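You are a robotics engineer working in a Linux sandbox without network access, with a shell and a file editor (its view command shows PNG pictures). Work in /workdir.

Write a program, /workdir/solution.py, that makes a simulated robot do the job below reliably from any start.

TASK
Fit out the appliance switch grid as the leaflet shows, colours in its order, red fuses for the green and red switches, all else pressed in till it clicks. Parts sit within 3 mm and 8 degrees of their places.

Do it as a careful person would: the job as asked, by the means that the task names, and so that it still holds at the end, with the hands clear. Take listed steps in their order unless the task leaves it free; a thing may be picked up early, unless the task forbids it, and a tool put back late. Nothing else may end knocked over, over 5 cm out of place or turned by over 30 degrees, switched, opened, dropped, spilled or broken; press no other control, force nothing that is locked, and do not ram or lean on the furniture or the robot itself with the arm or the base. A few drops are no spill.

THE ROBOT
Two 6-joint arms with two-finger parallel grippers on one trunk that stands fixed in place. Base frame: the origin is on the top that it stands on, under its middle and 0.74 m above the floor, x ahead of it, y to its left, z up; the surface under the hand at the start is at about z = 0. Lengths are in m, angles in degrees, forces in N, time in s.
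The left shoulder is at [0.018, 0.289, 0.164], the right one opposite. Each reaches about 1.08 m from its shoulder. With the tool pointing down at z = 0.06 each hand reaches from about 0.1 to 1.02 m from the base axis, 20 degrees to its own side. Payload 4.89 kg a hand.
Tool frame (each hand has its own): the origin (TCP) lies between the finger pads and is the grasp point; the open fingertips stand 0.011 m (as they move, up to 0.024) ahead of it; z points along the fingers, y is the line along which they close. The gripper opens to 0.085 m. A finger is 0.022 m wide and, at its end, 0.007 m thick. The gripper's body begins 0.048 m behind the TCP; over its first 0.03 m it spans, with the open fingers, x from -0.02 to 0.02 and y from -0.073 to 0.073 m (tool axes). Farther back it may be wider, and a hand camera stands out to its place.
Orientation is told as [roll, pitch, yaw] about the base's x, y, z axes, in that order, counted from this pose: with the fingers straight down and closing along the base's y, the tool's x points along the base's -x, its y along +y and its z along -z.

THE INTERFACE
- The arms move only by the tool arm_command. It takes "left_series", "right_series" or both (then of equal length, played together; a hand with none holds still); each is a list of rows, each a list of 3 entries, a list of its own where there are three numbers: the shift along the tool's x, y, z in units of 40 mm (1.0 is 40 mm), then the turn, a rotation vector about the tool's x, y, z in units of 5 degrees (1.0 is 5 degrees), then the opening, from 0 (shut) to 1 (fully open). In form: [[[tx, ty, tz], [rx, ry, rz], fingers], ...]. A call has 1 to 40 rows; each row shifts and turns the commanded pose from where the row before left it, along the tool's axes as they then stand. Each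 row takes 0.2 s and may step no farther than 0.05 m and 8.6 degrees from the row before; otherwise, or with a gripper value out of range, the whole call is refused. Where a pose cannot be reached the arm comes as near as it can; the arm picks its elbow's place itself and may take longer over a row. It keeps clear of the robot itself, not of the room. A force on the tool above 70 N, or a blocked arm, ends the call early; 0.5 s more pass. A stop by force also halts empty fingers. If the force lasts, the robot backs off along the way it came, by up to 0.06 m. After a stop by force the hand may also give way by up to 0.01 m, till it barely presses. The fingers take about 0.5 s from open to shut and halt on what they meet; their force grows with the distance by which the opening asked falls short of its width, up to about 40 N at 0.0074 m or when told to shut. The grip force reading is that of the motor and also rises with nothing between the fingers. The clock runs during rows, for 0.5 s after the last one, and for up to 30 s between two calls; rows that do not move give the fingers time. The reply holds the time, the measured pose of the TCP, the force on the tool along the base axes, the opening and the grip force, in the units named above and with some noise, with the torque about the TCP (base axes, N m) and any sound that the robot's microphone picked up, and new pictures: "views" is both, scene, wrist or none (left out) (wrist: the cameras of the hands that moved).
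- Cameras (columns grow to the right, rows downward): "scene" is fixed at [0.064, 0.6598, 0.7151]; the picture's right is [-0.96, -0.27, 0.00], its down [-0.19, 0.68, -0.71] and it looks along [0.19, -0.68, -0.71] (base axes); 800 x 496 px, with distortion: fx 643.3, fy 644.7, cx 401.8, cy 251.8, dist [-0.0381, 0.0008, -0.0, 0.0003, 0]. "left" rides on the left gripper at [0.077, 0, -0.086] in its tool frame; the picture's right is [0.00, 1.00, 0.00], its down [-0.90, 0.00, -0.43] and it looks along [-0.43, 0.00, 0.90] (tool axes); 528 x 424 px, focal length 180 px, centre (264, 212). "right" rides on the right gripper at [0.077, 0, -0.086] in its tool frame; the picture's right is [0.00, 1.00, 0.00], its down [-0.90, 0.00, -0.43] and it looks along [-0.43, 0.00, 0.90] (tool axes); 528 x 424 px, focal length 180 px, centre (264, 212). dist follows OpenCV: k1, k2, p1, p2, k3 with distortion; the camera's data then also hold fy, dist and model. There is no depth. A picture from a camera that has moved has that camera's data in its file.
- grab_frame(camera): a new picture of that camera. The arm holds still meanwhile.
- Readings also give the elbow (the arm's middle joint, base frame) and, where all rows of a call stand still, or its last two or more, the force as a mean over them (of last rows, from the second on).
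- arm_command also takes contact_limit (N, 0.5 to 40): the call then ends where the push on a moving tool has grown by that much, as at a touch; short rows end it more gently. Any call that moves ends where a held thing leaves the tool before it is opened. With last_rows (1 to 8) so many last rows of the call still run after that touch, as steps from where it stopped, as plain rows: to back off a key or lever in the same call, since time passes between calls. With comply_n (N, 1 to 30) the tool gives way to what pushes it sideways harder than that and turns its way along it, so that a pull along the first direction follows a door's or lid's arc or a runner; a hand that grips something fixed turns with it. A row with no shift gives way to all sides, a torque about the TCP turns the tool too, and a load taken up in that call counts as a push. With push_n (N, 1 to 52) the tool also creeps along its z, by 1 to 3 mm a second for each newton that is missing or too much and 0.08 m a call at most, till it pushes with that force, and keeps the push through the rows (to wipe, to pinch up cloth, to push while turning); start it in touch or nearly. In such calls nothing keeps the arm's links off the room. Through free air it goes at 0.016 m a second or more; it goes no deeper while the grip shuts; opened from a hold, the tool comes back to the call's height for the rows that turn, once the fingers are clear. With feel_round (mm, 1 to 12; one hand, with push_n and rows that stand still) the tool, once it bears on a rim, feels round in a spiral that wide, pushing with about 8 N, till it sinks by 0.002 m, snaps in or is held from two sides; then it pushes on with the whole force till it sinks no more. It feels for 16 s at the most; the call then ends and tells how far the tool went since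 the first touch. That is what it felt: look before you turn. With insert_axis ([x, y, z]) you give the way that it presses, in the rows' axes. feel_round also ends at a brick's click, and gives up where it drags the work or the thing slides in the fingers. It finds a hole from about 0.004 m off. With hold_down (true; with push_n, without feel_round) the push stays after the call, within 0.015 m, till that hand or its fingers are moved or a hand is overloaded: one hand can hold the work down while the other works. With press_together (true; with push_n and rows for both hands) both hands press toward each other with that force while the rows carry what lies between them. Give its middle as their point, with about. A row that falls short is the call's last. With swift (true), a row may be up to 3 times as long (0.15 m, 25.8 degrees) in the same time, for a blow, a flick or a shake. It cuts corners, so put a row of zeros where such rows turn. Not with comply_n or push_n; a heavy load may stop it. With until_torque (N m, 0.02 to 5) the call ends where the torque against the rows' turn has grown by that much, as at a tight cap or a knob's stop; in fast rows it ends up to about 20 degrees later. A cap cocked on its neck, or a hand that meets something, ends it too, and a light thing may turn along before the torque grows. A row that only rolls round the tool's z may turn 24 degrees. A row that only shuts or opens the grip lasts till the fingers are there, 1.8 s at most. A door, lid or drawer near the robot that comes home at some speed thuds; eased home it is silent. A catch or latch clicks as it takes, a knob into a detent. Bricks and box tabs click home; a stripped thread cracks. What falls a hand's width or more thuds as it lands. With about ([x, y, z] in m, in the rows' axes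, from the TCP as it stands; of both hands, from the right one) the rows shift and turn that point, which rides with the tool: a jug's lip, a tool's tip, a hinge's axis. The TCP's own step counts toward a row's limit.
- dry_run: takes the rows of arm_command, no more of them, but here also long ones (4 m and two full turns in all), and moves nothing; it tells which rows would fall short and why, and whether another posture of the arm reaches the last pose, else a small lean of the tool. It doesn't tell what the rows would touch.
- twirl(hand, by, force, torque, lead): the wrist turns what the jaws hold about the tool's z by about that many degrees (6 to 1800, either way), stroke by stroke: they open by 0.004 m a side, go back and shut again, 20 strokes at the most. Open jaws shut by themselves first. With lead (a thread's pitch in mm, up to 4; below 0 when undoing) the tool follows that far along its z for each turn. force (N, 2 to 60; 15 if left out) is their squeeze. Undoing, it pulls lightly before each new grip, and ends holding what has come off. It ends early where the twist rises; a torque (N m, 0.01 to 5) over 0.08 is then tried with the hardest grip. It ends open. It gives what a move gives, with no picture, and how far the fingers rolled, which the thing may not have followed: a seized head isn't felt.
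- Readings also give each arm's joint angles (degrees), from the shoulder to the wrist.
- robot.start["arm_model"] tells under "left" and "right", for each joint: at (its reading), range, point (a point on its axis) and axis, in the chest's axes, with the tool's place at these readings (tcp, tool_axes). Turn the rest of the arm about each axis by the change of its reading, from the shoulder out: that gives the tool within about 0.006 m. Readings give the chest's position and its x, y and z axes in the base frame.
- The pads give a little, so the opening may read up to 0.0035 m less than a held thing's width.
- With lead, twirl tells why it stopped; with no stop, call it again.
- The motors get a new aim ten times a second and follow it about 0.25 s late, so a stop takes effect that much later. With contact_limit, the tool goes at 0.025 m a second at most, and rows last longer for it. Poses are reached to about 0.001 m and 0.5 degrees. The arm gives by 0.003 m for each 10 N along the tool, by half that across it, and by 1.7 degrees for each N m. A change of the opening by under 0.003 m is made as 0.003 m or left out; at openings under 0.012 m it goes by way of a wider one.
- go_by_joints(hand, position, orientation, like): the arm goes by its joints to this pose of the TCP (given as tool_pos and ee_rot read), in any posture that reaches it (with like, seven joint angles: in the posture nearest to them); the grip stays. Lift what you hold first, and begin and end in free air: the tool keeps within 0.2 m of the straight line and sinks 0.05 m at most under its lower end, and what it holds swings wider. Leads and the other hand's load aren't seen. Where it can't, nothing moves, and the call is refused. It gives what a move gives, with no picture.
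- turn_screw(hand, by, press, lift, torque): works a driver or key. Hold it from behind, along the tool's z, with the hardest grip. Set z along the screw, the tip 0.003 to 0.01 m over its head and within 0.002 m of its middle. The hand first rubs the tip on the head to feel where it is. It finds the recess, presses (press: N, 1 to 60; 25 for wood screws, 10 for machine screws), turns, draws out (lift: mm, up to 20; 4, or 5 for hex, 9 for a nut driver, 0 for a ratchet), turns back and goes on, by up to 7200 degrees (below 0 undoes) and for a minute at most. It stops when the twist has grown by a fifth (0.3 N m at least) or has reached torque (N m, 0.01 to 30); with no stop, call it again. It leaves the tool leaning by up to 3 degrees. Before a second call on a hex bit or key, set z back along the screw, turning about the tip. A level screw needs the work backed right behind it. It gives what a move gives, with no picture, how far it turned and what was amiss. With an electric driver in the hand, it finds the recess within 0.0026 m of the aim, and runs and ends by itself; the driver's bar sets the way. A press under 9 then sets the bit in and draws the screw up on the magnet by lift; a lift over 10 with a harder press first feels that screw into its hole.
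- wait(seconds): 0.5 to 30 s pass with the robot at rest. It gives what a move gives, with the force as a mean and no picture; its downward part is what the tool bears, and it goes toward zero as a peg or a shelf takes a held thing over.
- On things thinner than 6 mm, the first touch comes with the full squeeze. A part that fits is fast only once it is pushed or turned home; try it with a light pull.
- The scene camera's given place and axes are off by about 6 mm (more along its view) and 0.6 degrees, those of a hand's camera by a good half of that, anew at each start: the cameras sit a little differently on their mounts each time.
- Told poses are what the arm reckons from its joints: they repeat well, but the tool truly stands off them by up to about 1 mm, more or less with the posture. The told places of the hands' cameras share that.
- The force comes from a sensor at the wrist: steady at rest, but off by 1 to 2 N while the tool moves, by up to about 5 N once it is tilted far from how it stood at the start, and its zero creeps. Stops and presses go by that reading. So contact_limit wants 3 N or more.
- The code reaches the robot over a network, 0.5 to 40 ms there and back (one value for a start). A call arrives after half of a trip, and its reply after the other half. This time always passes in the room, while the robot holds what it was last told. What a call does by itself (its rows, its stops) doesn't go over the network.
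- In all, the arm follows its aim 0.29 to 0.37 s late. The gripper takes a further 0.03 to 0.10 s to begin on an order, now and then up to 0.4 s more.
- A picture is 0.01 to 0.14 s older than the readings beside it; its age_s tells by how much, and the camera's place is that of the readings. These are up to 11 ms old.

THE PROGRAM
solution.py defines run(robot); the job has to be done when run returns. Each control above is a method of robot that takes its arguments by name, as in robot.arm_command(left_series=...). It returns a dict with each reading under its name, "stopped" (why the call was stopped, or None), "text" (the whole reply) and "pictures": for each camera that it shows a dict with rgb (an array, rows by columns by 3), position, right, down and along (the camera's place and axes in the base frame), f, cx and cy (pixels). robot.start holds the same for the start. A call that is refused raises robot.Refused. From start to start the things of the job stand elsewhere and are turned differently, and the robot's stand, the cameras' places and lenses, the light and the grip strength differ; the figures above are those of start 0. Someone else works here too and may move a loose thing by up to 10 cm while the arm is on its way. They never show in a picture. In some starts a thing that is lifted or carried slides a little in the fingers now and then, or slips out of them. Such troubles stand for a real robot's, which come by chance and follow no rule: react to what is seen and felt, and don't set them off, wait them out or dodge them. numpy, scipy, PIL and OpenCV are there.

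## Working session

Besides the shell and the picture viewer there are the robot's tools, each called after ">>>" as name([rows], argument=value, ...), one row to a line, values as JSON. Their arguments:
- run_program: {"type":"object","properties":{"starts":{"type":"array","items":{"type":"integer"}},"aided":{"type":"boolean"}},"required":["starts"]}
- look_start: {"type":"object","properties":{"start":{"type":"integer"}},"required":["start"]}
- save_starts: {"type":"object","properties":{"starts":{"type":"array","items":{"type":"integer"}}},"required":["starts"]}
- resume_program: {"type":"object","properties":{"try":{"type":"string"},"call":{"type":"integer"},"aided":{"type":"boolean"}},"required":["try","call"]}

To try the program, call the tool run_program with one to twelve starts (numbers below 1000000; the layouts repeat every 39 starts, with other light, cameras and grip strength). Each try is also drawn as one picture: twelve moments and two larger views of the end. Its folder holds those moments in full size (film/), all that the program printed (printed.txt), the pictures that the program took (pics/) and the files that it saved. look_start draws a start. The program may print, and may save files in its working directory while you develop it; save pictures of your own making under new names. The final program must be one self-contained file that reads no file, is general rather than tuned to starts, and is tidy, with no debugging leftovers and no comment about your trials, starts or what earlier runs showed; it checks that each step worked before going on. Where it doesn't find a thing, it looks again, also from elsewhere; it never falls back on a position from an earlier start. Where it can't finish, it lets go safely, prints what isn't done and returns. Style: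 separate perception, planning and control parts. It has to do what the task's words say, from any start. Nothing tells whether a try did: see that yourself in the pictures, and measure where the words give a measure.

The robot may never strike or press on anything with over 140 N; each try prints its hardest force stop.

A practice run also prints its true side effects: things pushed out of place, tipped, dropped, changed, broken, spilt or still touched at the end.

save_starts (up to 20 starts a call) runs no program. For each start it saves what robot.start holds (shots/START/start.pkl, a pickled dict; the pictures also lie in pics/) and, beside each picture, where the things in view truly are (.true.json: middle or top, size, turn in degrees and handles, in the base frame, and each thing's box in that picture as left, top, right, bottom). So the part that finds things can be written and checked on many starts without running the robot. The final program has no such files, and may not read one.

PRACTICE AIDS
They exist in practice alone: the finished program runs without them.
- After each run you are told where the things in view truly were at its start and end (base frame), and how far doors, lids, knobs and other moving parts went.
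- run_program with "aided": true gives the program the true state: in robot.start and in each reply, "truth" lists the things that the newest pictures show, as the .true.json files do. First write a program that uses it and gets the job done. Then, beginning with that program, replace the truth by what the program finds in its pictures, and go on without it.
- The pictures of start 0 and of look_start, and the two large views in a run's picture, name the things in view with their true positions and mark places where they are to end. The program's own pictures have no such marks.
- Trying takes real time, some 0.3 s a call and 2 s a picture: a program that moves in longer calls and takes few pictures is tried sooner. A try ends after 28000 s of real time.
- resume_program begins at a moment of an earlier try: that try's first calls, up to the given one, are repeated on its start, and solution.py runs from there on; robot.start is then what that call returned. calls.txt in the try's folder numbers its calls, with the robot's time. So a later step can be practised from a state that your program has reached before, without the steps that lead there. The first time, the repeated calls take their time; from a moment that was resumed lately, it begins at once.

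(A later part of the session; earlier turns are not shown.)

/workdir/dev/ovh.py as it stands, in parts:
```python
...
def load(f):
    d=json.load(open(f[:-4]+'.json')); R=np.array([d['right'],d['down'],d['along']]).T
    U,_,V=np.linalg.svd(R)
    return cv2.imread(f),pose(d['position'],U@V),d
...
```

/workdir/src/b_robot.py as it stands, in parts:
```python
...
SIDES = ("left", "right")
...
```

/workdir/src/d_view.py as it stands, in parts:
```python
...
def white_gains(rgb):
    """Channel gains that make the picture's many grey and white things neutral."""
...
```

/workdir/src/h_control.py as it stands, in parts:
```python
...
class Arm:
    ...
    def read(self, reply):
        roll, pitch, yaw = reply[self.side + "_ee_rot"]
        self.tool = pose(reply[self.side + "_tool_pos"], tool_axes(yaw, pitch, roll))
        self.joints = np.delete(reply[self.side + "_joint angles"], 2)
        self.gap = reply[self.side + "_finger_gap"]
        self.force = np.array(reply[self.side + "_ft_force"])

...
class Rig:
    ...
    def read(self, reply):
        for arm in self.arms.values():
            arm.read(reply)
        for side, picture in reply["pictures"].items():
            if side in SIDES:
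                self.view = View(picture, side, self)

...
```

```bash
cd /workdir; cat src/d_view.py src/f_space.py
```

```text
# ----------------------------------------------------------------------------
# Perception: pictures, and what matching them tells about the cameras
# ----------------------------------------------------------------------------

FINGER_ROW = 232


@dataclass
class Lens:
    """What has been learnt about one hand camera."""
    mount: np.ndarray = field(default_factory=lambda: np.eye(4))
    gains: np.ndarray = None


def sample(image, pixels):
    """Bilinear values of an image at pixel positions of any shape."""
    flat = np.nan_to_num(pixels.reshape(-1, 2).astype(np.float32))
    padded = np.concatenate([flat, np.zeros((-len(flat) % 1024, 2), np.float32)]).reshape(-1, 1024, 2)
    values = cv2.remap(image, padded, None, cv2.INTER_LINEAR, borderMode=cv2.BORDER_CONSTANT)
    return values.reshape(-1, *image.shape[2:])[:len(flat)].reshape(pixels.shape[:-1] + image.shape[2:])


def white_gains(rgb):
    """Channel gains that make the picture's many grey and white things neutral."""
    pixels = rgb[:FINGER_ROW:3, ::3].reshape(-1, 3).astype(float)
    pixels = np.log(pixels[(pixels.min(axis=1) > 70) & (pixels.max(axis=1) < 250)])
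    tints = pixels - pixels.mean(axis=1, keepdims=True)
    cast = np.zeros(3)
    for width in (0.12, 0.08, 0.05, 0.05):
        cast = np.average(tints, axis=0, weights=np.exp(-((tints - cast) ** 2).sum(axis=1) / width ** 2))
    return np.exp(-cast)


class View:
    def __init__(self, picture, side, lens, hand, robot):
        """hand: balls of the camera's own hand, in the tool's frame; robot: all other balls."""
        axes = np.column_stack([picture[key] for key in ("right", "down", "along")])
        self.told = pose(picture["position"], Rotation.from_matrix(axes).as_matrix())
        self.rgb, self.side, self.lens = picture["rgb"], side, lens
        self.focal, self.centre = picture["f"], np.array([picture["cx"], picture["cy"]]) - 0.5
        self.balls = np.vstack([placed(self.told @ inverse(CAMERA_MOUNT), hand), robot])
        if lens.gains is None:
            lens.gains = white_gains(self.rgb)

    @property
    def pose(self):
        return self.told @ self.lens.mount

    @property
    def eye(self):
        return self.pose[:3, 3]

    def project(self, points):
        local = (points - self.eye) @ self.pose[:3, :3]
        return local[..., :2] / np.maximum(local[..., 2:], 1e-4) * self.focal + self.centre

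    def rays(self, pixels):
        """Directions through pixels, in the camera's frame."""
        flat = (pixels - self.centre) / self.focal
        return unit(np.concatenate([flat, np.ones_like(flat[..., :1])], axis=-1))

    def forget(self):
        """Drops what was worked out with an earlier calibration."""
        for name in ("clear", "colour", "tones", "slopes"):
            self.__dict__.pop(name, None)

    def clear(self):
        """1 where the robot does not hide the scene."""
        height, width = self.rgb.shape[:2]
        rays = self.rays(np.mgrid[0.5:width:2, 0.5:height:2].T).astype(np.float32)
        centres, radii = apply(inverse(self.pose), self.balls[:, :3]), self.balls[:, 3]
        ahead = (centres[:, 2] > -radii / 2) & (np.linalg.norm(centres, axis=1) > radii)
        tangents = np.sqrt(dot(centres, centres)[ahead] - radii[ahead] ** 2)
        hidden = (rays @ (centres[ahead] / tangents[:, None]).T.astype(np.float32)).max(axis=-1) > 1
        mask = cv2.resize(np.float32(~hidden), (width, height), interpolation=cv2.INTER_NEAREST)
        return cv2.erode(mask, np.ones((5, 5)), borderType=cv2.BORDER_CONSTANT, borderValue=0)

    def colour(self):
        """The logarithm of the white-balanced picture."""
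        return np.log(cv2.GaussianBlur(np.float32(self.rgb * self.lens.gains), (0, 0), 0.6) + 12)

    def features(self):
        mask = np.zeros(self.rgb.shape[:2], np.uint8)
        mask[:FINGER_ROW] = 1
        finder = cv2.SIFT_create(contrastThreshold=0.015, enable_precise_upscale=True)
        points, descriptions = finder.detectAndCompute(cv2.cvtColor(self.rgb, cv2.COLOR_RGB2GRAY), mask)
        return np.array([point.pt for point in points]), descriptions


class Matches:
    """Features that two of the views have in common."""

    def __init__(self, views):
        self.views = views
        pairs, rays = [], []
        for pair in itertools.combinations(range(len(views)), 2):
            first, second = (views[index] for index in pair)
            if 0.04 < np.linalg.norm(first.eye - second.eye) < 0.32:
                for best, runner_up in cv2.BFMatcher().knnMatch(first.features[1], second.features[1], 2):
                    if best.distance < 0.75 * runner_up.distance:
                        pairs.append(pair)
                        rays.append((first.rays(first.features[0][best.queryIdx]),
                                     second.rays(second.features[0][best.trainIdx])))
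        self.pairs, self.local_rays = np.array(pairs), np.array(rays)

    def _lines(self, cameras):
        cameras = cameras[self.pairs]
        return cameras[..., :3, 3], np.einsum("npij,npj->npi", cameras[..., :3, :3], self.local_rays)

    def misses(self, cameras):
        """By how many pixels the two rays of each match fail to meet."""
        eyes, rays = self._lines(cameras)
        across = np.cross(unit(eyes[:, 1] - eyes[:, 0])[:, None], rays)
        return self.views[0].focal * dot(across[:, 0], rays[:, 1]) / np.sqrt((across ** 2).sum(axis=(1, 2)))

    def points(self, tolerance):
        """Where the well-matched features are."""
        cameras = np.array([view.pose for view in self.views])
        eyes, rays = self._lines(cameras)
        good = (np.abs(self.misses(cameras)) < tolerance) & (dot(rays[:, 0], rays[:, 1]) < math.cos(0.2))
        off_ray = np.eye(3) - rays[good, :, :, None] * rays[good, :, None, :]
        return np.linalg.solve(off_ray.sum(axis=1), (off_ray @ eyes[good, :, :, None]).sum(axis=1))[..., 0]


def calibrate(views):
    """Finds how one camera truly sits on its hand. Returns how many matches agree with that."""
    matches = Matches(views)
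    told = np.array([view.told for view in views])

    def mount(numbers):
        return pose(numbers[:3] * MM, Rotation.from_rotvec(numbers[3:], degrees=True).as_matrix())

    def misses(numbers):
        return np.concatenate([matches.misses(told @ mount(numbers)), numbers * (0.1, 0.1, 0.1, 0.5, 0.5, 0.5)])

    numbers = np.zeros(6)
    for scale in (2.0, 0.6, 0.3):
        numbers = least_squares(misses, numbers, loss="cauchy", f_scale=scale).x
    views[0].lens.mount = mount(numbers)
    views[0].lens.gains = np.median([white_gains(view.rgb) for view in views], axis=0)
    for view in views:
        view.forget()
    return int((np.abs(misses(numbers)) < 0.6).sum())


# ----------------------------------------------------------------------------
# Planning: free space and routes through it
# ----------------------------------------------------------------------------

FAR = 0.04
LINK_SLACK = 0.012
BODY_SLACK = 0.035
TRAVEL_ROOM = 0.014
JOINT_WEIGHTS = np.array([1.0, 1.0, 1.0, 0.6, 0.6, 0.3])


class Obstacles:
    """The table and a set of blocks, each given by its pose and its half sizes."""

    def __init__(self, blocks):
        self.poses = np.array([block[0] for block in blocks]).reshape(-1, 4, 4)
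        self.halves = np.array([block[1] for block in blocks]).reshape(-1, 3)
        self.spans = np.einsum("nij,nj->ni", np.abs(self.poses[:, :3, :3]), self.halves)

    def distance(self, centres, radii):
        """For each set of balls in centres, its least distance to anything, up to FAR."""
        points = centres.reshape(-1, 3)
        reach = np.broadcast_to(radii, centres.shape[:-1]).ravel()
        least = np.minimum(points[:, 2] - reach, FAR)
        order = np.argsort(points[:, 2] - reach)
        ordered, ordered_reach = points[order], reach[order]
        heights = ordered[:, 2] - ordered_reach
        for T, half, span in zip(self.poses, self.halves, self.spans):
            count = np.searchsorted(heights, T[2, 3] + span[2] + FAR)
            slack = ordered_reach[:count] + FAR
            near = np.flatnonzero((np.abs(ordered[:count, 1] - T[1, 3]) < span[1] + slack)
                                  & (np.abs(ordered[:count, 0] - T[0, 3]) < span[0] + slack))
            if len(near):
                out = np.abs((ordered[near] - T[:3, 3]) @ T[:3, :3]) - half
                gap = np.linalg.norm(np.maximum(out, 0), axis=1) + np.minimum(out.max(axis=1), 0)
                least[order[near]] = np.minimum(least[order[near]], gap - ordered_reach[near])
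        return least.reshape(centres.shape[:-1]).min(axis=-1)


def ball_distance(centres, radii, others):
    gaps = cdist(centres.reshape(-1, 3), others[:, :3]) - others[:, 3]
    return (gaps.min(axis=1).reshape(centres.shape[:-1]) - radii).min(axis=-1)


class Space:
    """The room that one arm has among the obstacles, the robot's body and the other arm."""

    def __init__(self, side, hand, obstacles, other_joints, other_hand):
        self.side, self.hand, self.obstacles = side, hand, obstacles
        other_tool, other_links = forward(other_side(side), other_joints)
        self.body = np.vstack([MAST, np.column_stack([other_links[0], LINK_RADII])])
        self.other_hand = placed(other_tool[0], other_hand)

    def hand_room(self, tools):
        return self.obstacles.distance(apply(tools, self.hand[:, :3]), self.hand[:, 3])

    def room(self, joints):
        """The least clearance of the arm in each posture; negative where it may not go."""
        joints = np.atleast_2d(joints)
        rooms = np.full(len(joints), -1.0)
        usable = comfortable(joints)
        if not usable.any():
            return rooms
        tools, links = forward(self.side, joints[usable])
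        hand, radii = apply(tools, self.hand[:, :3]), self.hand[:, 3]
        moving, wrist = LINK_OF_BALL > 2, LINK_OF_BALL > FOREARM_LINK
        bulky = radii != 0.0075
        end = np.concatenate([links[:, wrist], hand[:, bulky]], axis=1)
        end_radii = np.concatenate([LINK_RADII[wrist], radii[bulky]])
        own = (np.linalg.norm(end[:, :, None] - links[:, None, LINK_OF_BALL < FOREARM_LINK - 1], axis=-1)
               - end_radii[:, None] - LINK_RADII[LINK_OF_BALL < FOREARM_LINK - 1]).min(axis=(1, 2))
        forearm = (np.linalg.norm(hand[:, bulky, None] - links[:, None, LINK_OF_BALL == FOREARM_LINK], axis=-1)
                   - radii[bulky, None] - LINK_BALLS[FOREARM_LINK][0]).min(axis=(1, 2))
        robot = np.min([own, forearm, ball_distance(hand, radii, self.body),
                        ball_distance(links[:, 5:], LINK_RADII[5:], np.vstack([self.body, self.other_hand]))], axis=0)
        rooms[usable] = np.min([self.obstacles.distance(hand, radii), ball_distance(hand, radii, self.other_hand),
                                self.obstacles.distance(links[:, moving], LINK_RADII[moving]) - LINK_SLACK,
                                4 * (robot - BODY_SLACK)], axis=0)
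        return rooms

    def line_room(self, start, end):
        """The least clearance on the straight way between two tool poses."""
        length, angle = difference(start, end)
        joints = joints_for(self.side, blend(start, end, max(1, math.ceil(length / 0.006), math.ceil(angle / 4))))
        return self.room(joints).min() if np.all(np.abs(np.diff(joints, axis=0)) < 20) else -1.0

    def route(self, start, goal, random):
        """Postures that lead from start to goal by straight moves of the joints, or None."""
        end_rooms = self.room([start, goal])
        nodes = [start, goal]
        for tries in (0, 25, 70, 150):
            nodes += self._waypoints(start, goal, tries, random)
            postures = np.array(nodes)
            costs = cdist(postures * JOINT_WEIGHTS, postures * JOINT_WEIGHTS) + 12
            for _ in range(1 + tries // 2):
                previous = dijkstra(costs, indices=1, return_predecessors=True)[1]
                path = [0]
                while path[-1] > 1 or len(path) == 1:
                    path.append(previous[path[-1]])
                if path[-1] < 0:
                    break
                blocked = [(a, b) for a, b in zip(path, path[1:]) if not self._passable(postures, a, b, end_rooms)]
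                if not blocked:
                    return postures[path[1:]]
                for a, b in blocked:
                    costs[a, b] = costs[b, a] = 0
        return None

    def _passable(self, postures, a, b, end_rooms):
        change = np.abs((postures[b] - postures[a]) * JOINT_WEIGHTS).max()
        share = np.linspace(0, 1, math.ceil(change / 1.2) + 2)
        needed = np.full(len(share), TRAVEL_ROOM)
        for node, away in ((a, share), (b, 1 - share)):
            if node < 2:
                needed = np.minimum(needed, max(end_rooms[node], -0.02) + (away * change - 1) * MM)
                needed[away * change < 3 * (end_rooms[node] < 0)] = -np.inf
        joints = postures[a] + share[:, None] * (postures[b] - postures[a])
        return all(np.all(self.room(joints[first::4]) >= needed[first::4]) for first in (2, 0, 1, 3))

    def _waypoints(self, start, goal, count, random):
        if count == 0:
            return []
        ends = forward(self.side, [start, goal])[0]
        raised = np.concatenate([shifted(ends, Z * rise) for rise in (0.04, 0.09, 0.2)])
        spread = random.normal(size=(count, 6)) * random.uniform(3, 10 + count / 3, (count, 1))
        joints = np.vstack([joints_for(self.side, raised), PARKED,
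                            start + random.random((count, 1)) * (goal - start) + spread])
        return list(joints[self.room(joints) > TRAVEL_ROOM])
```

```bash
cd /workdir; cat src/h_control.py dev/lib.py dev/e14.py dev/truths.py
```

```text
# ----------------------------------------------------------------------------
# Control: turning poses into rows, and keeping track of what the arms tell
# ----------------------------------------------------------------------------

ROWS_PER_CALL = 40
ROW_SHIFT, ROW_TURN = 0.04, 5.0


class Trouble(Exception):
    """A step did not come out as planned."""


class Arm:
    def __init__(self, rig, side):
        self.rig, self.side = rig, side
        self.opening = FULL_GAP
        self.aim = None
        self.load = None
        self.grasp = None

    def read(self, reply):
        roll, pitch, yaw = reply[self.side + "_ee_rot"]
        self.tool = pose(reply[self.side + "_tool_pos"], tool_axes(yaw, pitch, roll))
        self.joints = np.delete(reply[self.side + "_joint angles"], 2)
        self.gap = reply[self.side + "_finger_gap"]
        self.force = np.array(reply[self.side + "_ft_force"])

    def rows(self, poses):
        """Rows that lead the commanded pose through these poses."""
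        steps = inverse(np.array([self.aim, *poses[:-1]])) @ np.array(poses)
        turns = Rotation.from_matrix(steps[:, :3, :3]).as_rotvec(degrees=True)
        return [[list(step[:3, 3] / ROW_SHIFT), list(spin / ROW_TURN), min(self.opening / FULL_GAP, 1.0)]
                for step, spin in zip(steps, turns)]

    def play(self, poses, picture=False, rehearse=False, **options):
        """Runs through the poses, one a row. Returns the last reply; a stop ends the run."""
        for first in range(0, len(poses), ROWS_PER_CALL):
            part = poses[first:first + ROWS_PER_CALL]
            series = {self.side + "_series": self.rows(part)}
            if rehearse and "fall short" in self.rig.robot.dry_run(**series)["text"]:
                raise Trouble("the arm cannot follow the way")
            if picture and first + ROWS_PER_CALL >= len(poses):
                options["views"] = "wrist"
            reply = self.rig.robot.arm_command(**series, **options)
            self.rig.read(reply)
            distance, angle = difference(part[-1], self.tool)
            on_aim = distance < 1.2 * MM and angle < 0.7 and not reply["stopped"] and "push_n" not in options
            self.aim = blend(part[-1], self.tool, 3)[0] if on_aim else self.tool
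            if reply["stopped"]:
                break
        return reply

    def follow(self, postures, picture=False):
        """Moves the joints straight from one posture to the next."""
        poses, start = [], self.joints
        for goal in postures:
            share = np.linspace(0, 1, 60)
            tools = forward(self.side, start + share[:, None] * (goal - start))[0]
            effort = np.cumsum([0] + [max(d / 0.04, a / 7.5) + 1e-6 for d, a in map(difference, tools, tools[1:])])
            eased = np.linspace(-0.5, effort[-1] + 0.5, math.ceil(effort[-1]) + 2)[1:]
            poses += list(forward(self.side, start + np.interp(eased, effort, share)[:, None] * (goal - start))[0])
            poses.append(poses[-1])
            start = goal
        self._expect(self.play(poses + poses[-1:], picture, rehearse=True), poses[-1])

    def line(self, goal, step=0.02, picture=False, **options):
        """Moves the tool straight to a pose and lets it settle there."""
        distance, angle = difference(self.aim, goal)
        poses = list(blend(self.aim, goal, max(1, math.ceil(distance / step), math.ceil(angle / 6))))
        return self.play(poses + [goal] * (1 + picture), picture, **options)

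    def move(self, goal, step=0.02, picture=False, **options):
        self._expect(self.line(goal, step, picture, **options), goal)

    def hold_still(self, count=3, **options):
        return self.play([self.aim] * count, **options)

    def set_gap(self, gap):
        self.opening = gap
        return self.hold_still(1)

    def _expect(self, reply, goal):
        distance, angle = difference(self.tool, goal)
        if reply["stopped"] or distance > 4 * MM or angle > 2.5:
            raise Trouble(reply["stopped"] or "the arm fell short")


class Rig:
    """Both arms and their cameras."""

    def __init__(self, robot):
        self.robot = robot
        self.arms = {side: Arm(self, side) for side in SIDES}
        self.mounts = {side: np.eye(4) for side in SIDES}
        self.view = None
        self.read(robot.start)
        for arm in self.arms.values():
            arm.aim = arm.tool

    def read(self, reply):
        for arm in self.arms.values():
            arm.read(reply)
        for side, picture in reply["pictures"].items():
            if side in SIDES:
                self.view = View(picture, side, self)

    def snapshot(self, side):
        self.read(self.robot.grab_frame(camera=side))
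        return self.view


import glob,pickle,sys,time,os,json
os.environ.setdefault('OMP_NUM_THREADS','1'); os.environ.setdefault('OPENBLAS_NUM_THREADS','1')
sys.path.insert(0,'/workdir/dev')
for f in sorted(glob.glob('/workdir/src/*.py')): exec(compile(open(f).read(),f,'exec'))
cv2.setNumThreads(1)
np.set_printoptions(suppress=True,linewidth=200,precision=4)
import truths
def robot_balls(side,joints,gaps):
    out=[MAST]
    for s in SIDES:
        T,l=forward(s,joints[s]); out.append(np.c_[l[0],LINK_RADII][:-3 if s==side else None])
        if s!=side: out.append(placed(T[0],hand_balls(round(gaps[s]*1000))))
    return np.vstack(out)
def load_views(run):
    L=pickle.load(open(glob.glob(f'/workdir/runs/{run}/views.pkl')[0],'rb')); lens={s:Lens() for s in SIDES}
    V=[]
    for d in L:
        v=View(d['picture'],d['side'],lens[d['side']],hand_balls(round(d['gaps'][d['side']]*1000))[:-2],robot_balls(d['side'],d['joints'],d['gaps'])); v.log=d; V.append(v)
    return V
def tile(ims,cols,out='/workdir/view/a.png',scale=1):
    h=max(i.shape[0] for i in ims); w=max(i.shape[1] for i in ims)
    ims=[np.pad(i if i.ndim==3 else np.dstack([i]*3),((0,h-i.shape[0]+2),(0,w-i.shape[1]+2),(0,0))).clip(0,255).astype(np.uint8) for i in ims]
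    while len(ims)%cols: ims.append(ims[0]*0)
    im=np.vstack([np.hstack(ims[k:k+cols]) for k in range(0,len(ims),cols)])
    if scale!=1: im=cv2.resize(im,None,fx=scale,fy=scale,interpolation=cv2.INTER_AREA if scale<1 else cv2.INTER_CUBIC)
    cv2.imwrite(out,im[...,::-1])
def label(im,t,col=(255,255,0)):
    im=np.ascontiguousarray(im.clip(0,255).astype(np.uint8)); cv2.putText(im,str(t),(2,12),0,0.42,col,1); return im
def box_truth(s):
    T=truths.load(s%39)
    pl=[t['centre'] for t in T if t['name']=='cover plate']; f=[t['centre'] for t in T if t['name'].endswith(' fuse')]
    if len(pl)==2: return np.array([pl[0][0]-0.12,(pl[0][1]+pl[1][1])/2])
    c=pl[0] if pl else None
    if c: return np.array([c[0]-0.12,c[1]-0.2 if c[1]>0.1 else c[1]+0.2])
    return np.array([f[0][0]+0.05,max(c[1] for c in f)+0.125])
import pickle
LOG=[]
class View:
    def __init__(s,p,side,rig):
        LOG.append(dict(picture=p,side=side,joints={k:a.joints for k,a in rig.arms.items()},gaps={k:a.gap for k,a in rig.arms.items()}))
def run(robot):
    rig=Rig(robot); rnd=np.random.default_rng(0)
    obst=Obstacles([(pose((0.6,0,0.135)),(0.33,0.9,0.135))])
    def go(side,q,picture=False):
        a=rig.arms[side]; o=rig.arms[other_side(side)]
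        sp=Space(side,hand_balls(85),obst,o.joints,hand_balls(85))
        r=sp.route(a.joints,q,rnd); print(side,np.round(q),len(r)); a.follow(r,picture)
    try:
        for a in rig.arms.values(): a.move(shifted(a.aim,Z*(0.38-a.aim[2,3])))
        go('right',PARKED)
        for side in SIDES:
            m=MIRROR[side]
            for p,yaw,pitch in (((0.45,0.52,0.32),0,0),((0.33,0.32,0.32),0,0),((0.5,0.22,0.32),0,0),((0.33,0.08,0.32),0,0),((0.36,0.0,0.32),0,-22)):
                go(side,joints_for(side,pose(p*m,tool_axes(yaw*m[1],pitch)))[0],True)
            go(side,PARKED)
    finally:
        pickle.dump(LOG,open('views.pkl','wb'))
import json,glob,sys
def load(s):
    T={}
    for c in ('scene','left','right'):
        d=json.load(open(f'shots/{s}/pics/000_{c}.true.json'))
        for t in d['things']:
            T[(t['name'],tuple(t['centre']))]=t
    return list(T.values())
if __name__=='__main__':
    for s in map(int,sys.argv[1:]):
        print('---',s)
        for t in sorted(load(s),key=lambda t:t['name']):
            print(' ',t['name'],t['centre'],t['size'],t['yaw'],t['tilt'],t['foot_top_z'],{k:v for k,v in t.items() if k not in('name','centre','size','yaw','tilt','foot_top_z','box')} or '')
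```

View /workdir/start0/pics/000_scene.png

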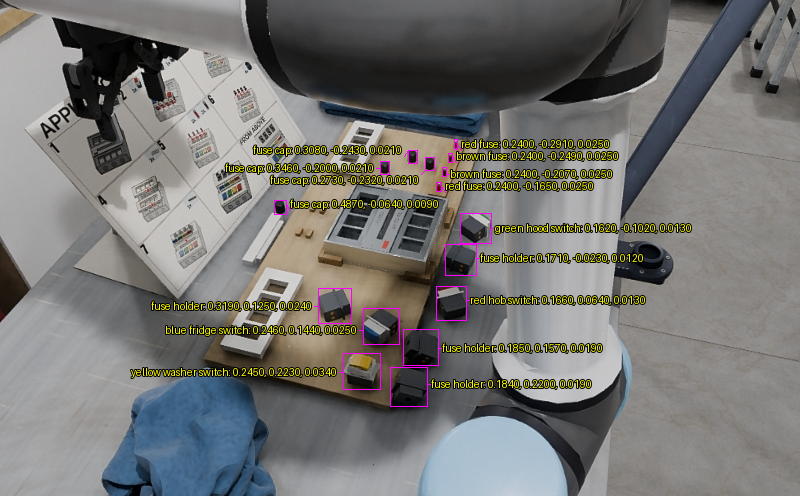

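```bash
cd /workdir; ls runs; ls runs/004_start0 runs/004_start0/pics | head -80; ls runs/009*/pics | wc -l; cat dev/layout.py; python dev/truths.py 0 1
```

```text
002_start1
004_start0
005_start1
006_start1
007_start1
008_start1
009_start14
010_start14
011_start4
012_start4
013_start14
014_start40
014_start41
014_start42
014_start43
014_start44
014_start45
014_start46
014_start47
014_start48
014_start49
014_start50
014_start51
runs/004_start0:
calls.txt
film
film.png
pics
printed.txt
solution.py

runs/004_start0/pics:
000_left.json
000_left.png
000_right.json
000_right.png
000_scene.json
000_scene.png
002_left.json
002_left.png
003_left.json
003_left.png
004_left.json
004_left.png
006_left.json
006_left.png
007_left.json
007_left.png
008_left.json
008_left.png
009_left.json
009_left.png
011_left.json
011_left.png
012_left.json
012_left.png
013_left.json
013_left.png
016_left.json
016_left.png
017_left.json
017_left.png
018_left.json
018_left.png
019_left.json
019_left.png
021_left.json
021_left.png
022_left.json
022_left.png
025_right.json
025_right.png
026_right.json
026_right.png
027_right.json
027_right.png
94
import sys,json,pickle; sys.path.insert(0,'/workdir/dev')
import numpy as np,cv2
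from truths import load
ims=[]
A=np.full((700,1100,3),255,np.uint8)
def P(x,y): return (int(600-y*1000),int(650-x*1000))
for s in range(39):
    T=load(s); d=pickle.load(open(f'shots/{s}/start.pkl','rb'))
    f=[t['centre'] for t in T if t['name'].endswith(' fuse')]
    pl=[t['centre'] for t in T if t['name']=='cover plate']
    if pl: b=(max(pl,key=lambda c:c[1])[0]-0.12,max(c[1] for c in pl)-0.2)
    elif f: b=(f[0][0]+0.05,max(c[1] for c in f)+0.125)
    am=d['arm_model']; L=d['pictures']['left']; R=d['pictures']['right']
    print(s,np.round(b,3),len(T),'base',am['left']['point'][0],am['right']['point'][0],d['chest position'],'f',L['f'],R['f'],L.get('dist'),L['cx'],L['cy'],np.round(d['pictures']['scene']['position'],2),d['left_tool_pos'][2])
    for t in T:
        c=t['centre']; n=t['name']
        col=(0,0,255) if n.endswith('switch') else (0,0,0) if n=='fuse holder' else (255,0,0) if n=='fuse cap' else (0,160,0) if n=='name strip' else (180,180,180)
        cv2.circle(A,P(c[0],c[1]),4,col,-1 if t.get('tilt') else 1)
for y in (0.42,-0.42): cv2.circle(A,P(0.06,y),75,(0,0,0))
for x in np.arange(0,0.7,0.1): cv2.line(A,P(x,-0.5),P(x,0.6),(220,220,220))
for y in np.arange(-0.5,0.6,0.1): cv2.line(A,P(0,y),P(0.65,y),(220,220,220))
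cv2.imwrite('view/a.png',A)
--- 0
  blue fridge switch [0.246, 0.144, 0.025] [0.026, 0.04, 0.044] -113.0 87 [0.011, 0.039] 
  brown fuse [0.24, -0.207, 0.025] [0.006, 0.006, 0.025] -90.0 0 [0.012, 0.037] 
  brown fuse [0.24, -0.249, 0.025] [0.006, 0.006, 0.025] -90.0 0 [0.012, 0.037] 
  fuse cap [0.487, -0.064, 0.009] [0.016, 0.016, 0.018] 98.0 0 [0.0, 0.018] 
  fuse cap [0.346, -0.2, 0.021] [0.016, 0.016, 0.018] 76.0 0 [0.012, 0.03] 
  fuse cap [0.308, -0.243, 0.021] [0.016, 0.016, 0.018] -108.0 0 [0.012, 0.03] 
  fuse cap [0.273, -0.232, 0.021] [0.016, 0.016, 0.018] 159.0 0 [0.012, 0.03] 
  fuse holder [0.319, 0.125, 0.024] [0.026, 0.04, 0.038] 38.0 87 [0.011, 0.038] 
  fuse holder [0.171, -0.023, 0.012] [0.026, 0.04, 0.038] 171.0 87 [-0.001, 0.026] 
  fuse holder [0.185, 0.157, 0.019] [0.026, 0.04, 0.038] -180.0 64 [-0.003, 0.04] 
  fuse holder [0.184, 0.22, 0.019] [0.026, 0.04, 0.038] -170.0 91 [0.0, 0.038] 
  green hood switch [0.162, -0.102, 0.013] [0.026, 0.04, 0.044] 59.0 87 [-0.001, 0.027] 
  red fuse [0.24, -0.165, 0.025] [0.006, 0.006, 0.025] -90.0 0 [0.012, 0.037] 
  red fuse [0.24, -0.291, 0.025] [0.006, 0.006, 0.025] -90.0 0 [0.012, 0.037] 
  red hob switch [0.166, 0.064, 0.013] [0.026, 0.04, 0.044] 124.0 87 [-0.001, 0.027] 
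  yellow washer switch [0.245, 0.223, 0.034] [0.026, 0.04, 0.044] -90.0 0 [0.012, 0.056] 
--- 1
  blue fridge switch [0.174, 0.104, 0.013] [0.026, 0.04, 0.044] -84.0 87 [-0.001, 0.027] 
  cover plate [0.41, 0.21, 0.024] [0.146, 0.058, 0.01] -90.0 0 [0.019, 0.029] 
  cover plate [0.41, -0.19, 0.024] [0.146, 0.058, 0.01] -90.0 0 [0.019, 0.029] 
  fuse cap [0.189, -0.114, 0.009] [0.016, 0.016, 0.018] 170.0 0 [0.0, 0.018] 
  fuse cap [0.477, -0.043, 0.009] [0.016, 0.016, 0.018] -71.0 0 [0.0, 0.018] 
  fuse cap [0.27, -0.201, 0.021] [0.016, 0.016, 0.018] 126.0 0 [0.012, 0.03] 
  fuse cap [0.333, -0.194, 0.021] [0.016, 0.016, 0.018] 122.0 0 [0.012, 0.03] 
  fuse holder [0.325, 0.135, 0.031] [0.026, 0.04, 0.038] -90.0 0 [0.012, 0.05] 
  fuse holder [0.325, 0.181, 0.031] [0.026, 0.04, 0.038] -90.0 0 [0.012, 0.05] 
  fuse holder [0.153, 0.234, 0.012] [0.026, 0.04, 0.038] 143.0 87 [-0.001, 0.026] 
  fuse holder [0.319, 0.297, 0.024] [0.026, 0.04, 0.038] -153.0 87 [0.011, 0.038] 
  green hood switch [0.269, 0.137, 0.025] [0.026, 0.04, 0.044] -141.0 87 [0.011, 0.039] 
  name strip [0.477, 0.142, 0.007] [0.112, 0.014, 0.026] -87.0 90 [0.0, 0.014] 
  red hob switch [0.178, 0.169, 0.018] [0.026, 0.04, 0.044] 176.0 83 [-0.003, 0.038] 
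  switch grid leaflet [0.616, 0.014, 0.133] [0.42, 0.193, 0.265] -93.0 0 [0.0, 0.265] 
  yellow washer switch [0.235, 0.313, 0.02] [0.026, 0.04, 0.044] 87.0 67 [-0.003, 0.043] 
```

```bash
cd /workdir; cat dev/mont.py; python - <<'E'
import glob,cv2,numpy as np,json
fs=sorted(glob.glob('runs/004_start0/pics/0*_left.png'))[1:]+sorted(glob.glob('runs/004_start0/pics/0*_right.png'))[1:]
print(len(fs))
ims=[cv2.imread(f)[:250] for f in fs]
for f,i in zip(fs,ims):
    d=json.load(open(f[:-3]+'json')); cv2.putText(i,f[-13:-4]+str(np.round(d['position'],2)),(2,12),0,0.4,(0,255,255),1)
ims=ims[:18]
cv2.imwrite('view/a.png',np.vstack([np.hstack(ims[k:k+3]) for k in range(0,18,3)]))
E
```

```text
import sys,glob,cv2,numpy as np
def mont(files,out,cols=3,crop=None,scale=1,gamma=1.0):
    ims=[]
    for f in files:
        i=cv2.rotate(cv2.imread(f),cv2.ROTATE_180)
        if crop: i=i[crop[1]:crop[3],crop[0]:crop[2]]
        i=(255*(i/255.)**gamma).astype(np.uint8)
        i=cv2.resize(i,None,fx=scale,fy=scale,interpolation=cv2.INTER_CUBIC)
        cv2.putText(i,f.split('/')[-1][:-4],(3,14),0,0.5,(0,255,255),1); ims.append(i)
    while len(ims)%cols: ims.append(ims[0]*0)
    cv2.imwrite(out,np.vstack([np.hstack(ims[k:k+cols]) for k in range(0,len(ims),cols)]))
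19
```

View /workdir/view/a.png

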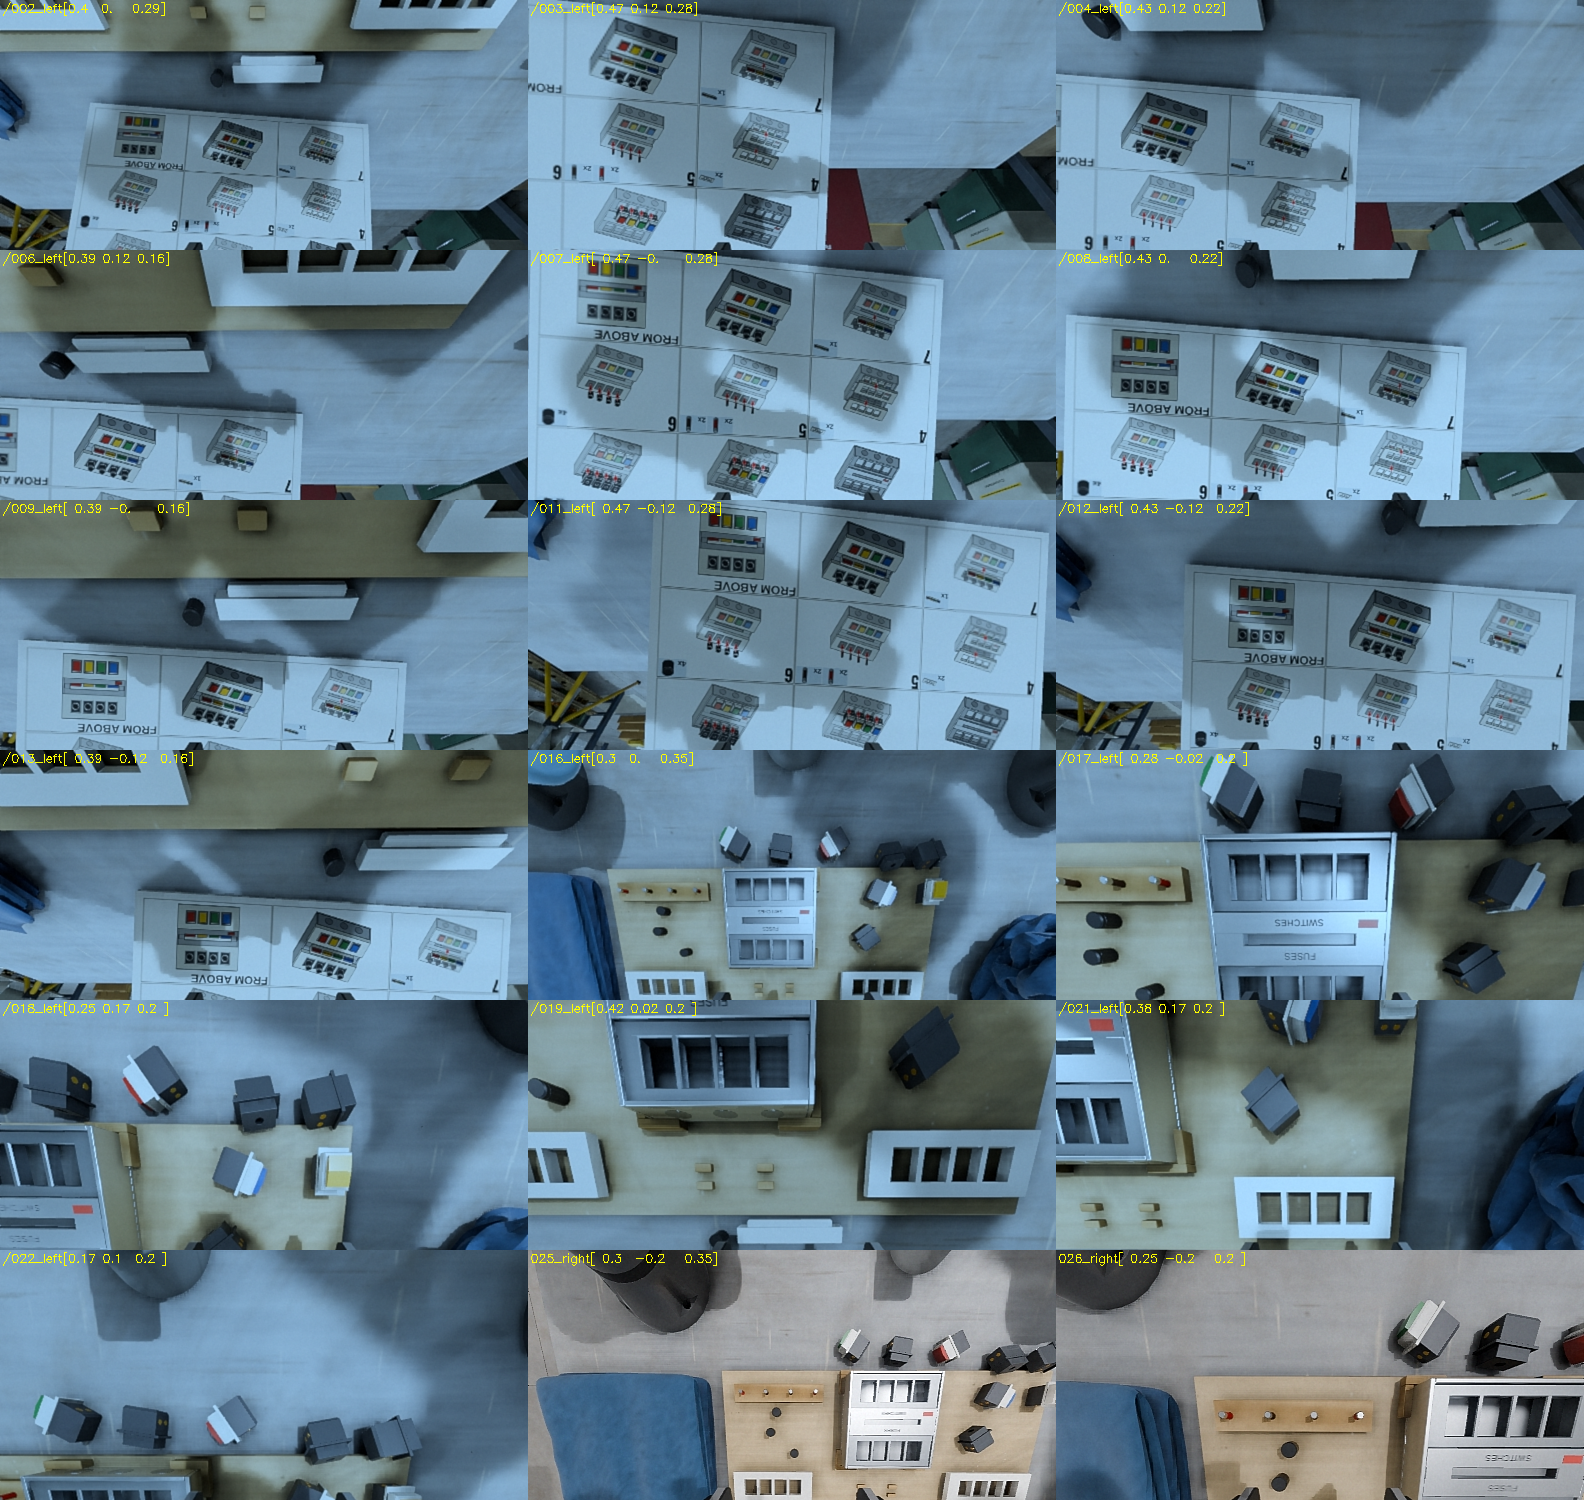

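```bash
cd /workdir; python - <<'E'
exec(open('dev/lib.py').read())
for s in range(0,39,1):
    d=pickle.load(open(f'shots/{s}/start.pkl','rb'))
    print(s,[ (np.round(white_gains(d['pictures'][c]['rgb']),2).tolist(), np.median(d['pictures'][c]['rgb'][:230].reshape(-1,3),axis=0).astype(int).tolist()) for c in SIDES]) if s<12 else 0
for f in sorted(glob.glob('runs/004_start0/pics/0*_left.png'))[::3]:
    i=cv2.imread(f)[...,::-1]; print(f,np.round(white_gains(i),2),np.median(i[:230].reshape(-1,3),axis=0))
E
ls runs/009*/pics | tr '\n' ' ' | sed 's/[0-9a-z_]*.json//g'; cat dev/ba.py | head -40
```

```text
0 [([1.12, 0.95, 0.94], [111, 141, 157]), ([0.99, 1.0, 1.01], [151, 149, 148])]
1 [([0.99, 1.0, 1.01], [133, 130, 125]), ([1.0, 1.0, 1.0], [161, 157, 158])]
2 [([0.99, 0.99, 1.02], [137, 132, 126]), ([0.98, 1.0, 1.02], [143, 135, 129])]
3 [([0.98, 1.0, 1.03], [152, 144, 135]), ([0.96, 1.0, 1.04], [182, 174, 162])]
4 [([0.98, 1.0, 1.03], [149, 142, 137]), ([0.94, 1.01, 1.05], [185, 172, 158])]
5 [([1.0, 1.0, 1.0], [179, 175, 176]), ([1.07, 0.99, 0.94], [136, 146, 150])]
6 [([0.98, 1.0, 1.02], [136, 130, 128]), ([1.0, 1.01, 0.99], [148, 145, 145])]
7 [([0.98, 1.0, 1.02], [163, 155, 144]), ([0.98, 1.0, 1.01], [126, 121, 115])]
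8 [([1.01, 0.99, 0.99], [158, 159, 158]), ([0.99, 1.0, 1.01], [171, 169, 166])]
9 [([0.95, 1.0, 1.06], [145, 134, 127]), ([0.99, 0.99, 1.01], [123, 114, 130])]
10 [([1.05, 0.99, 0.96], [139, 146, 154]), ([0.99, 1.01, 1.01], [146, 142, 142])]
11 [([0.98, 1.0, 1.02], [152, 147, 138]), ([0.93, 1.01, 1.07], [167, 150, 141])]
runs/004_start0/pics/000_left.png [1.12 0.95 0.94] [111. 141. 157.]
runs/004_start0/pics/004_left.png [1.25 0.97 0.83] [106. 137. 161.]
runs/004_start0/pics/008_left.png [1.24 0.97 0.83] [118. 152. 174.]
runs/004_start0/pics/012_left.png [1.25 0.97 0.83] [ 97. 125. 143.]
runs/004_start0/pics/017_left.png [1.04 0.93 1.04] [ 93. 120. 127.]
runs/004_start0/pics/021_left.png [1.07 0.94 1.  ] [ 88. 104. 106.]
 000_left.png  000_right.png  000_scene.png  004_left.png  005_left.png  007_left.png  010_left.png  011_left.png  015_left.png  016_left.png  018_left.png  023_left.png  026_left.png  030_left.png  034_left.png  039_left.png  043_left.png  046_left.png  050_left.png  054_left.png  060_right.png  061_right.png  063_right.png  066_right.png  067_right.png  070_right.png  071_right.png  073_right.png  076_right.png  080_right.png  084_right.png  089_right.png  092_right.png  096_right.png  099_right.png  102_right.png  105_right.png  109_right.png  112_right.png  116_right.png  120_right.png  123_right.png  127_right.png  130_right.png  133_right.png  137_right.png  140_right.png exec(open('/workdir/src/a_head.py').read())
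import json,glob,sys,pickle
def load(f):
    d=json.load(open(f[:-4]+'.json')); R=np.array([d['right'],d['down'],d['along']]).T
    U,_,V=np.linalg.svd(R)
    return dict(rgb=cv2.imread(f)[...,::-1].copy(),T=pose(d['position'],U@V),f=d['f'],c=np.array([d['cx'],d['cy']]),name=f.split('/')[-1][:-4])
def calib(files,free=8):
    V=[load(f) for f in files]
    sift=cv2.SIFT_create(contrastThreshold=0.02,enable_precise_upscale=True)
    mask=np.full((424,528),255,np.uint8); mask[235:]=0
    K=[sift.detectAndCompute(cv2.cvtColor(v['rgb'],cv2.COLOR_RGB2GRAY),mask) for v in V]
    bf=cv2.BFMatcher(); I=[];J=[];A=[];B=[]
    for i,j in itertools.combinations(range(len(V)),2):
        if np.linalg.norm(V[i]['T'][:3,3]-V[j]['T'][:3,3])<0.03: continue
        for m,n in bf.knnMatch(K[i][1],K[j][1],2):
            if m.distance<0.75*n.distance: I.append(i);J.append(j);A.append(K[i][0][m.queryIdx].pt);B.append(K[j][0][m.trainIdx].pt)
    I,J,A,B=map(np.array,(I,J,A,B)); Ts=np.array([v['T'] for v in V])
    def res(p,s=slice(None)):
        p=np.r_[p,np.zeros(10-len(p))]
        T=Ts@pose(p[:3]*MM,Rotation.from_rotvec(p[3:6],degrees=True).as_matrix())
        def ray(k,uv):
            xy=(uv-V[0]['c']+0.5-p[8:10])/(V[0]['f']+p[6]); xy=xy*(1+p[7]*0.01*(xy**2).sum(1,keepdims=True))
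            return unit(np.einsum('nij,nj->ni',T[k,:3,:3],np.c_[xy,np.ones(len(xy))]))
        a,b=ray(I[s],A[s]),ray(J[s],B[s]); t=unit(T[J[s],:3,3]-T[I[s],:3,3])
        e=(t*np.cross(a,b)).sum(1)
        return 180*e/np.sqrt((np.cross(t,a)**2).sum(1)+(np.cross(t,b)**2).sum(1))
    p=np.zeros(free); s=np.abs(res(p))<8
    for sc in (2,0.5,0.25):
        r=least_squares(res,p,args=(s,),loss='cauchy',f_scale=sc); p=r.x
    e=res(p); ok=np.abs(e)<1
    print(len(e),ok.sum(),'med',np.median(np.abs(e[ok])).round(3),p.round(2),'sd',(np.sqrt(np.diag(np.linalg.inv(r.jac.T@r.jac)))*0.3).round(2))
    return p
if __name__=='__main__':
    for run in ('009','004','005'):
        for side in ('left','right'):
            f=sorted(glob.glob(f'runs/{run}*/pics/*_{side}.png'))[1:]
            if len(f)>8:
                print(run,side)
                for free in (6,7,8,10): calib(f,free)
```

```bash
cd /workdir; python - <<'E'
import glob,cv2,numpy as np,json
fs=['runs/009_start14/pics/%s.png'%n for n in ('010_left','011_left','015_left','016_left','018_left','023_left','026_left','030_left','034_left','039_left','043_left','046_left','050_left','054_left','066_right','067_right','070_right','071_right')]
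ims=[cv2.imread(f)[:250] for f in fs]
for f,i in zip(fs,ims):
    d=json.load(open(f[:-3]+'json')); cv2.putText(i,f[-13:-4]+str(np.round(d['position'],2)),(2,12),0,0.4,(0,255,255),1)
cv2.imwrite('view/a.png',np.vstack([np.hstack(ims[k:k+3]) for k in range(0,18,3)]))
E
python dev/truths.py 14
```

```text
--- 14
  blue fridge switch [0.245, 0.227, 0.034] [0.026, 0.04, 0.044] -90.0 0 [0.012, 0.056] 
  brown fuse [0.24, -0.199, 0.025] [0.006, 0.006, 0.025] -90.0 0 [0.012, 0.037] 
  cover plate [0.41, 0.21, 0.024] [0.146, 0.058, 0.01] -90.0 0 [0.019, 0.029] 
  cover plate [0.41, -0.19, 0.024] [0.146, 0.058, 0.01] -90.0 0 [0.019, 0.029] 
  fuse cap [0.458, 0.037, 0.021] [0.016, 0.016, 0.018] -4.0 0 [0.012, 0.03] 
  fuse cap [0.203, 0.123, 0.021] [0.016, 0.016, 0.018] 89.0 0 [0.012, 0.03] 
  fuse cap [0.286, -0.202, 0.021] [0.016, 0.016, 0.018] 92.0 0 [0.012, 0.03] 
  fuse cap [0.272, -0.244, 0.021] [0.016, 0.016, 0.018] 71.0 0 [0.012, 0.03] 
  fuse holder [0.297, 0.146, 0.024] [0.026, 0.04, 0.038] 13.0 87 [0.011, 0.038] 
  fuse holder [0.309, 0.206, 0.024] [0.026, 0.04, 0.038] 21.0 87 [0.011, 0.038] 
  fuse holder [0.18, 0.192, 0.019] [0.026, 0.04, 0.038] -115.0 55 [-0.002, 0.041] 
  fuse holder [0.344, 0.275, 0.024] [0.026, 0.04, 0.038] -69.0 87 [0.011, 0.038] 
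  green hood switch [0.157, 0.124, 0.013] [0.026, 0.04, 0.044] 71.0 87 [-0.001, 0.027] 
  red fuse [0.24, -0.241, 0.025] [0.006, 0.006, 0.025] -90.0 0 [0.012, 0.037] 
  red hob switch [0.245, 0.181, 0.034] [0.026, 0.04, 0.044] -90.0 0 [0.012, 0.056] 
  yellow washer switch [0.245, 0.273, 0.034] [0.026, 0.04, 0.044] -90.0 0 [0.012, 0.056] 
```

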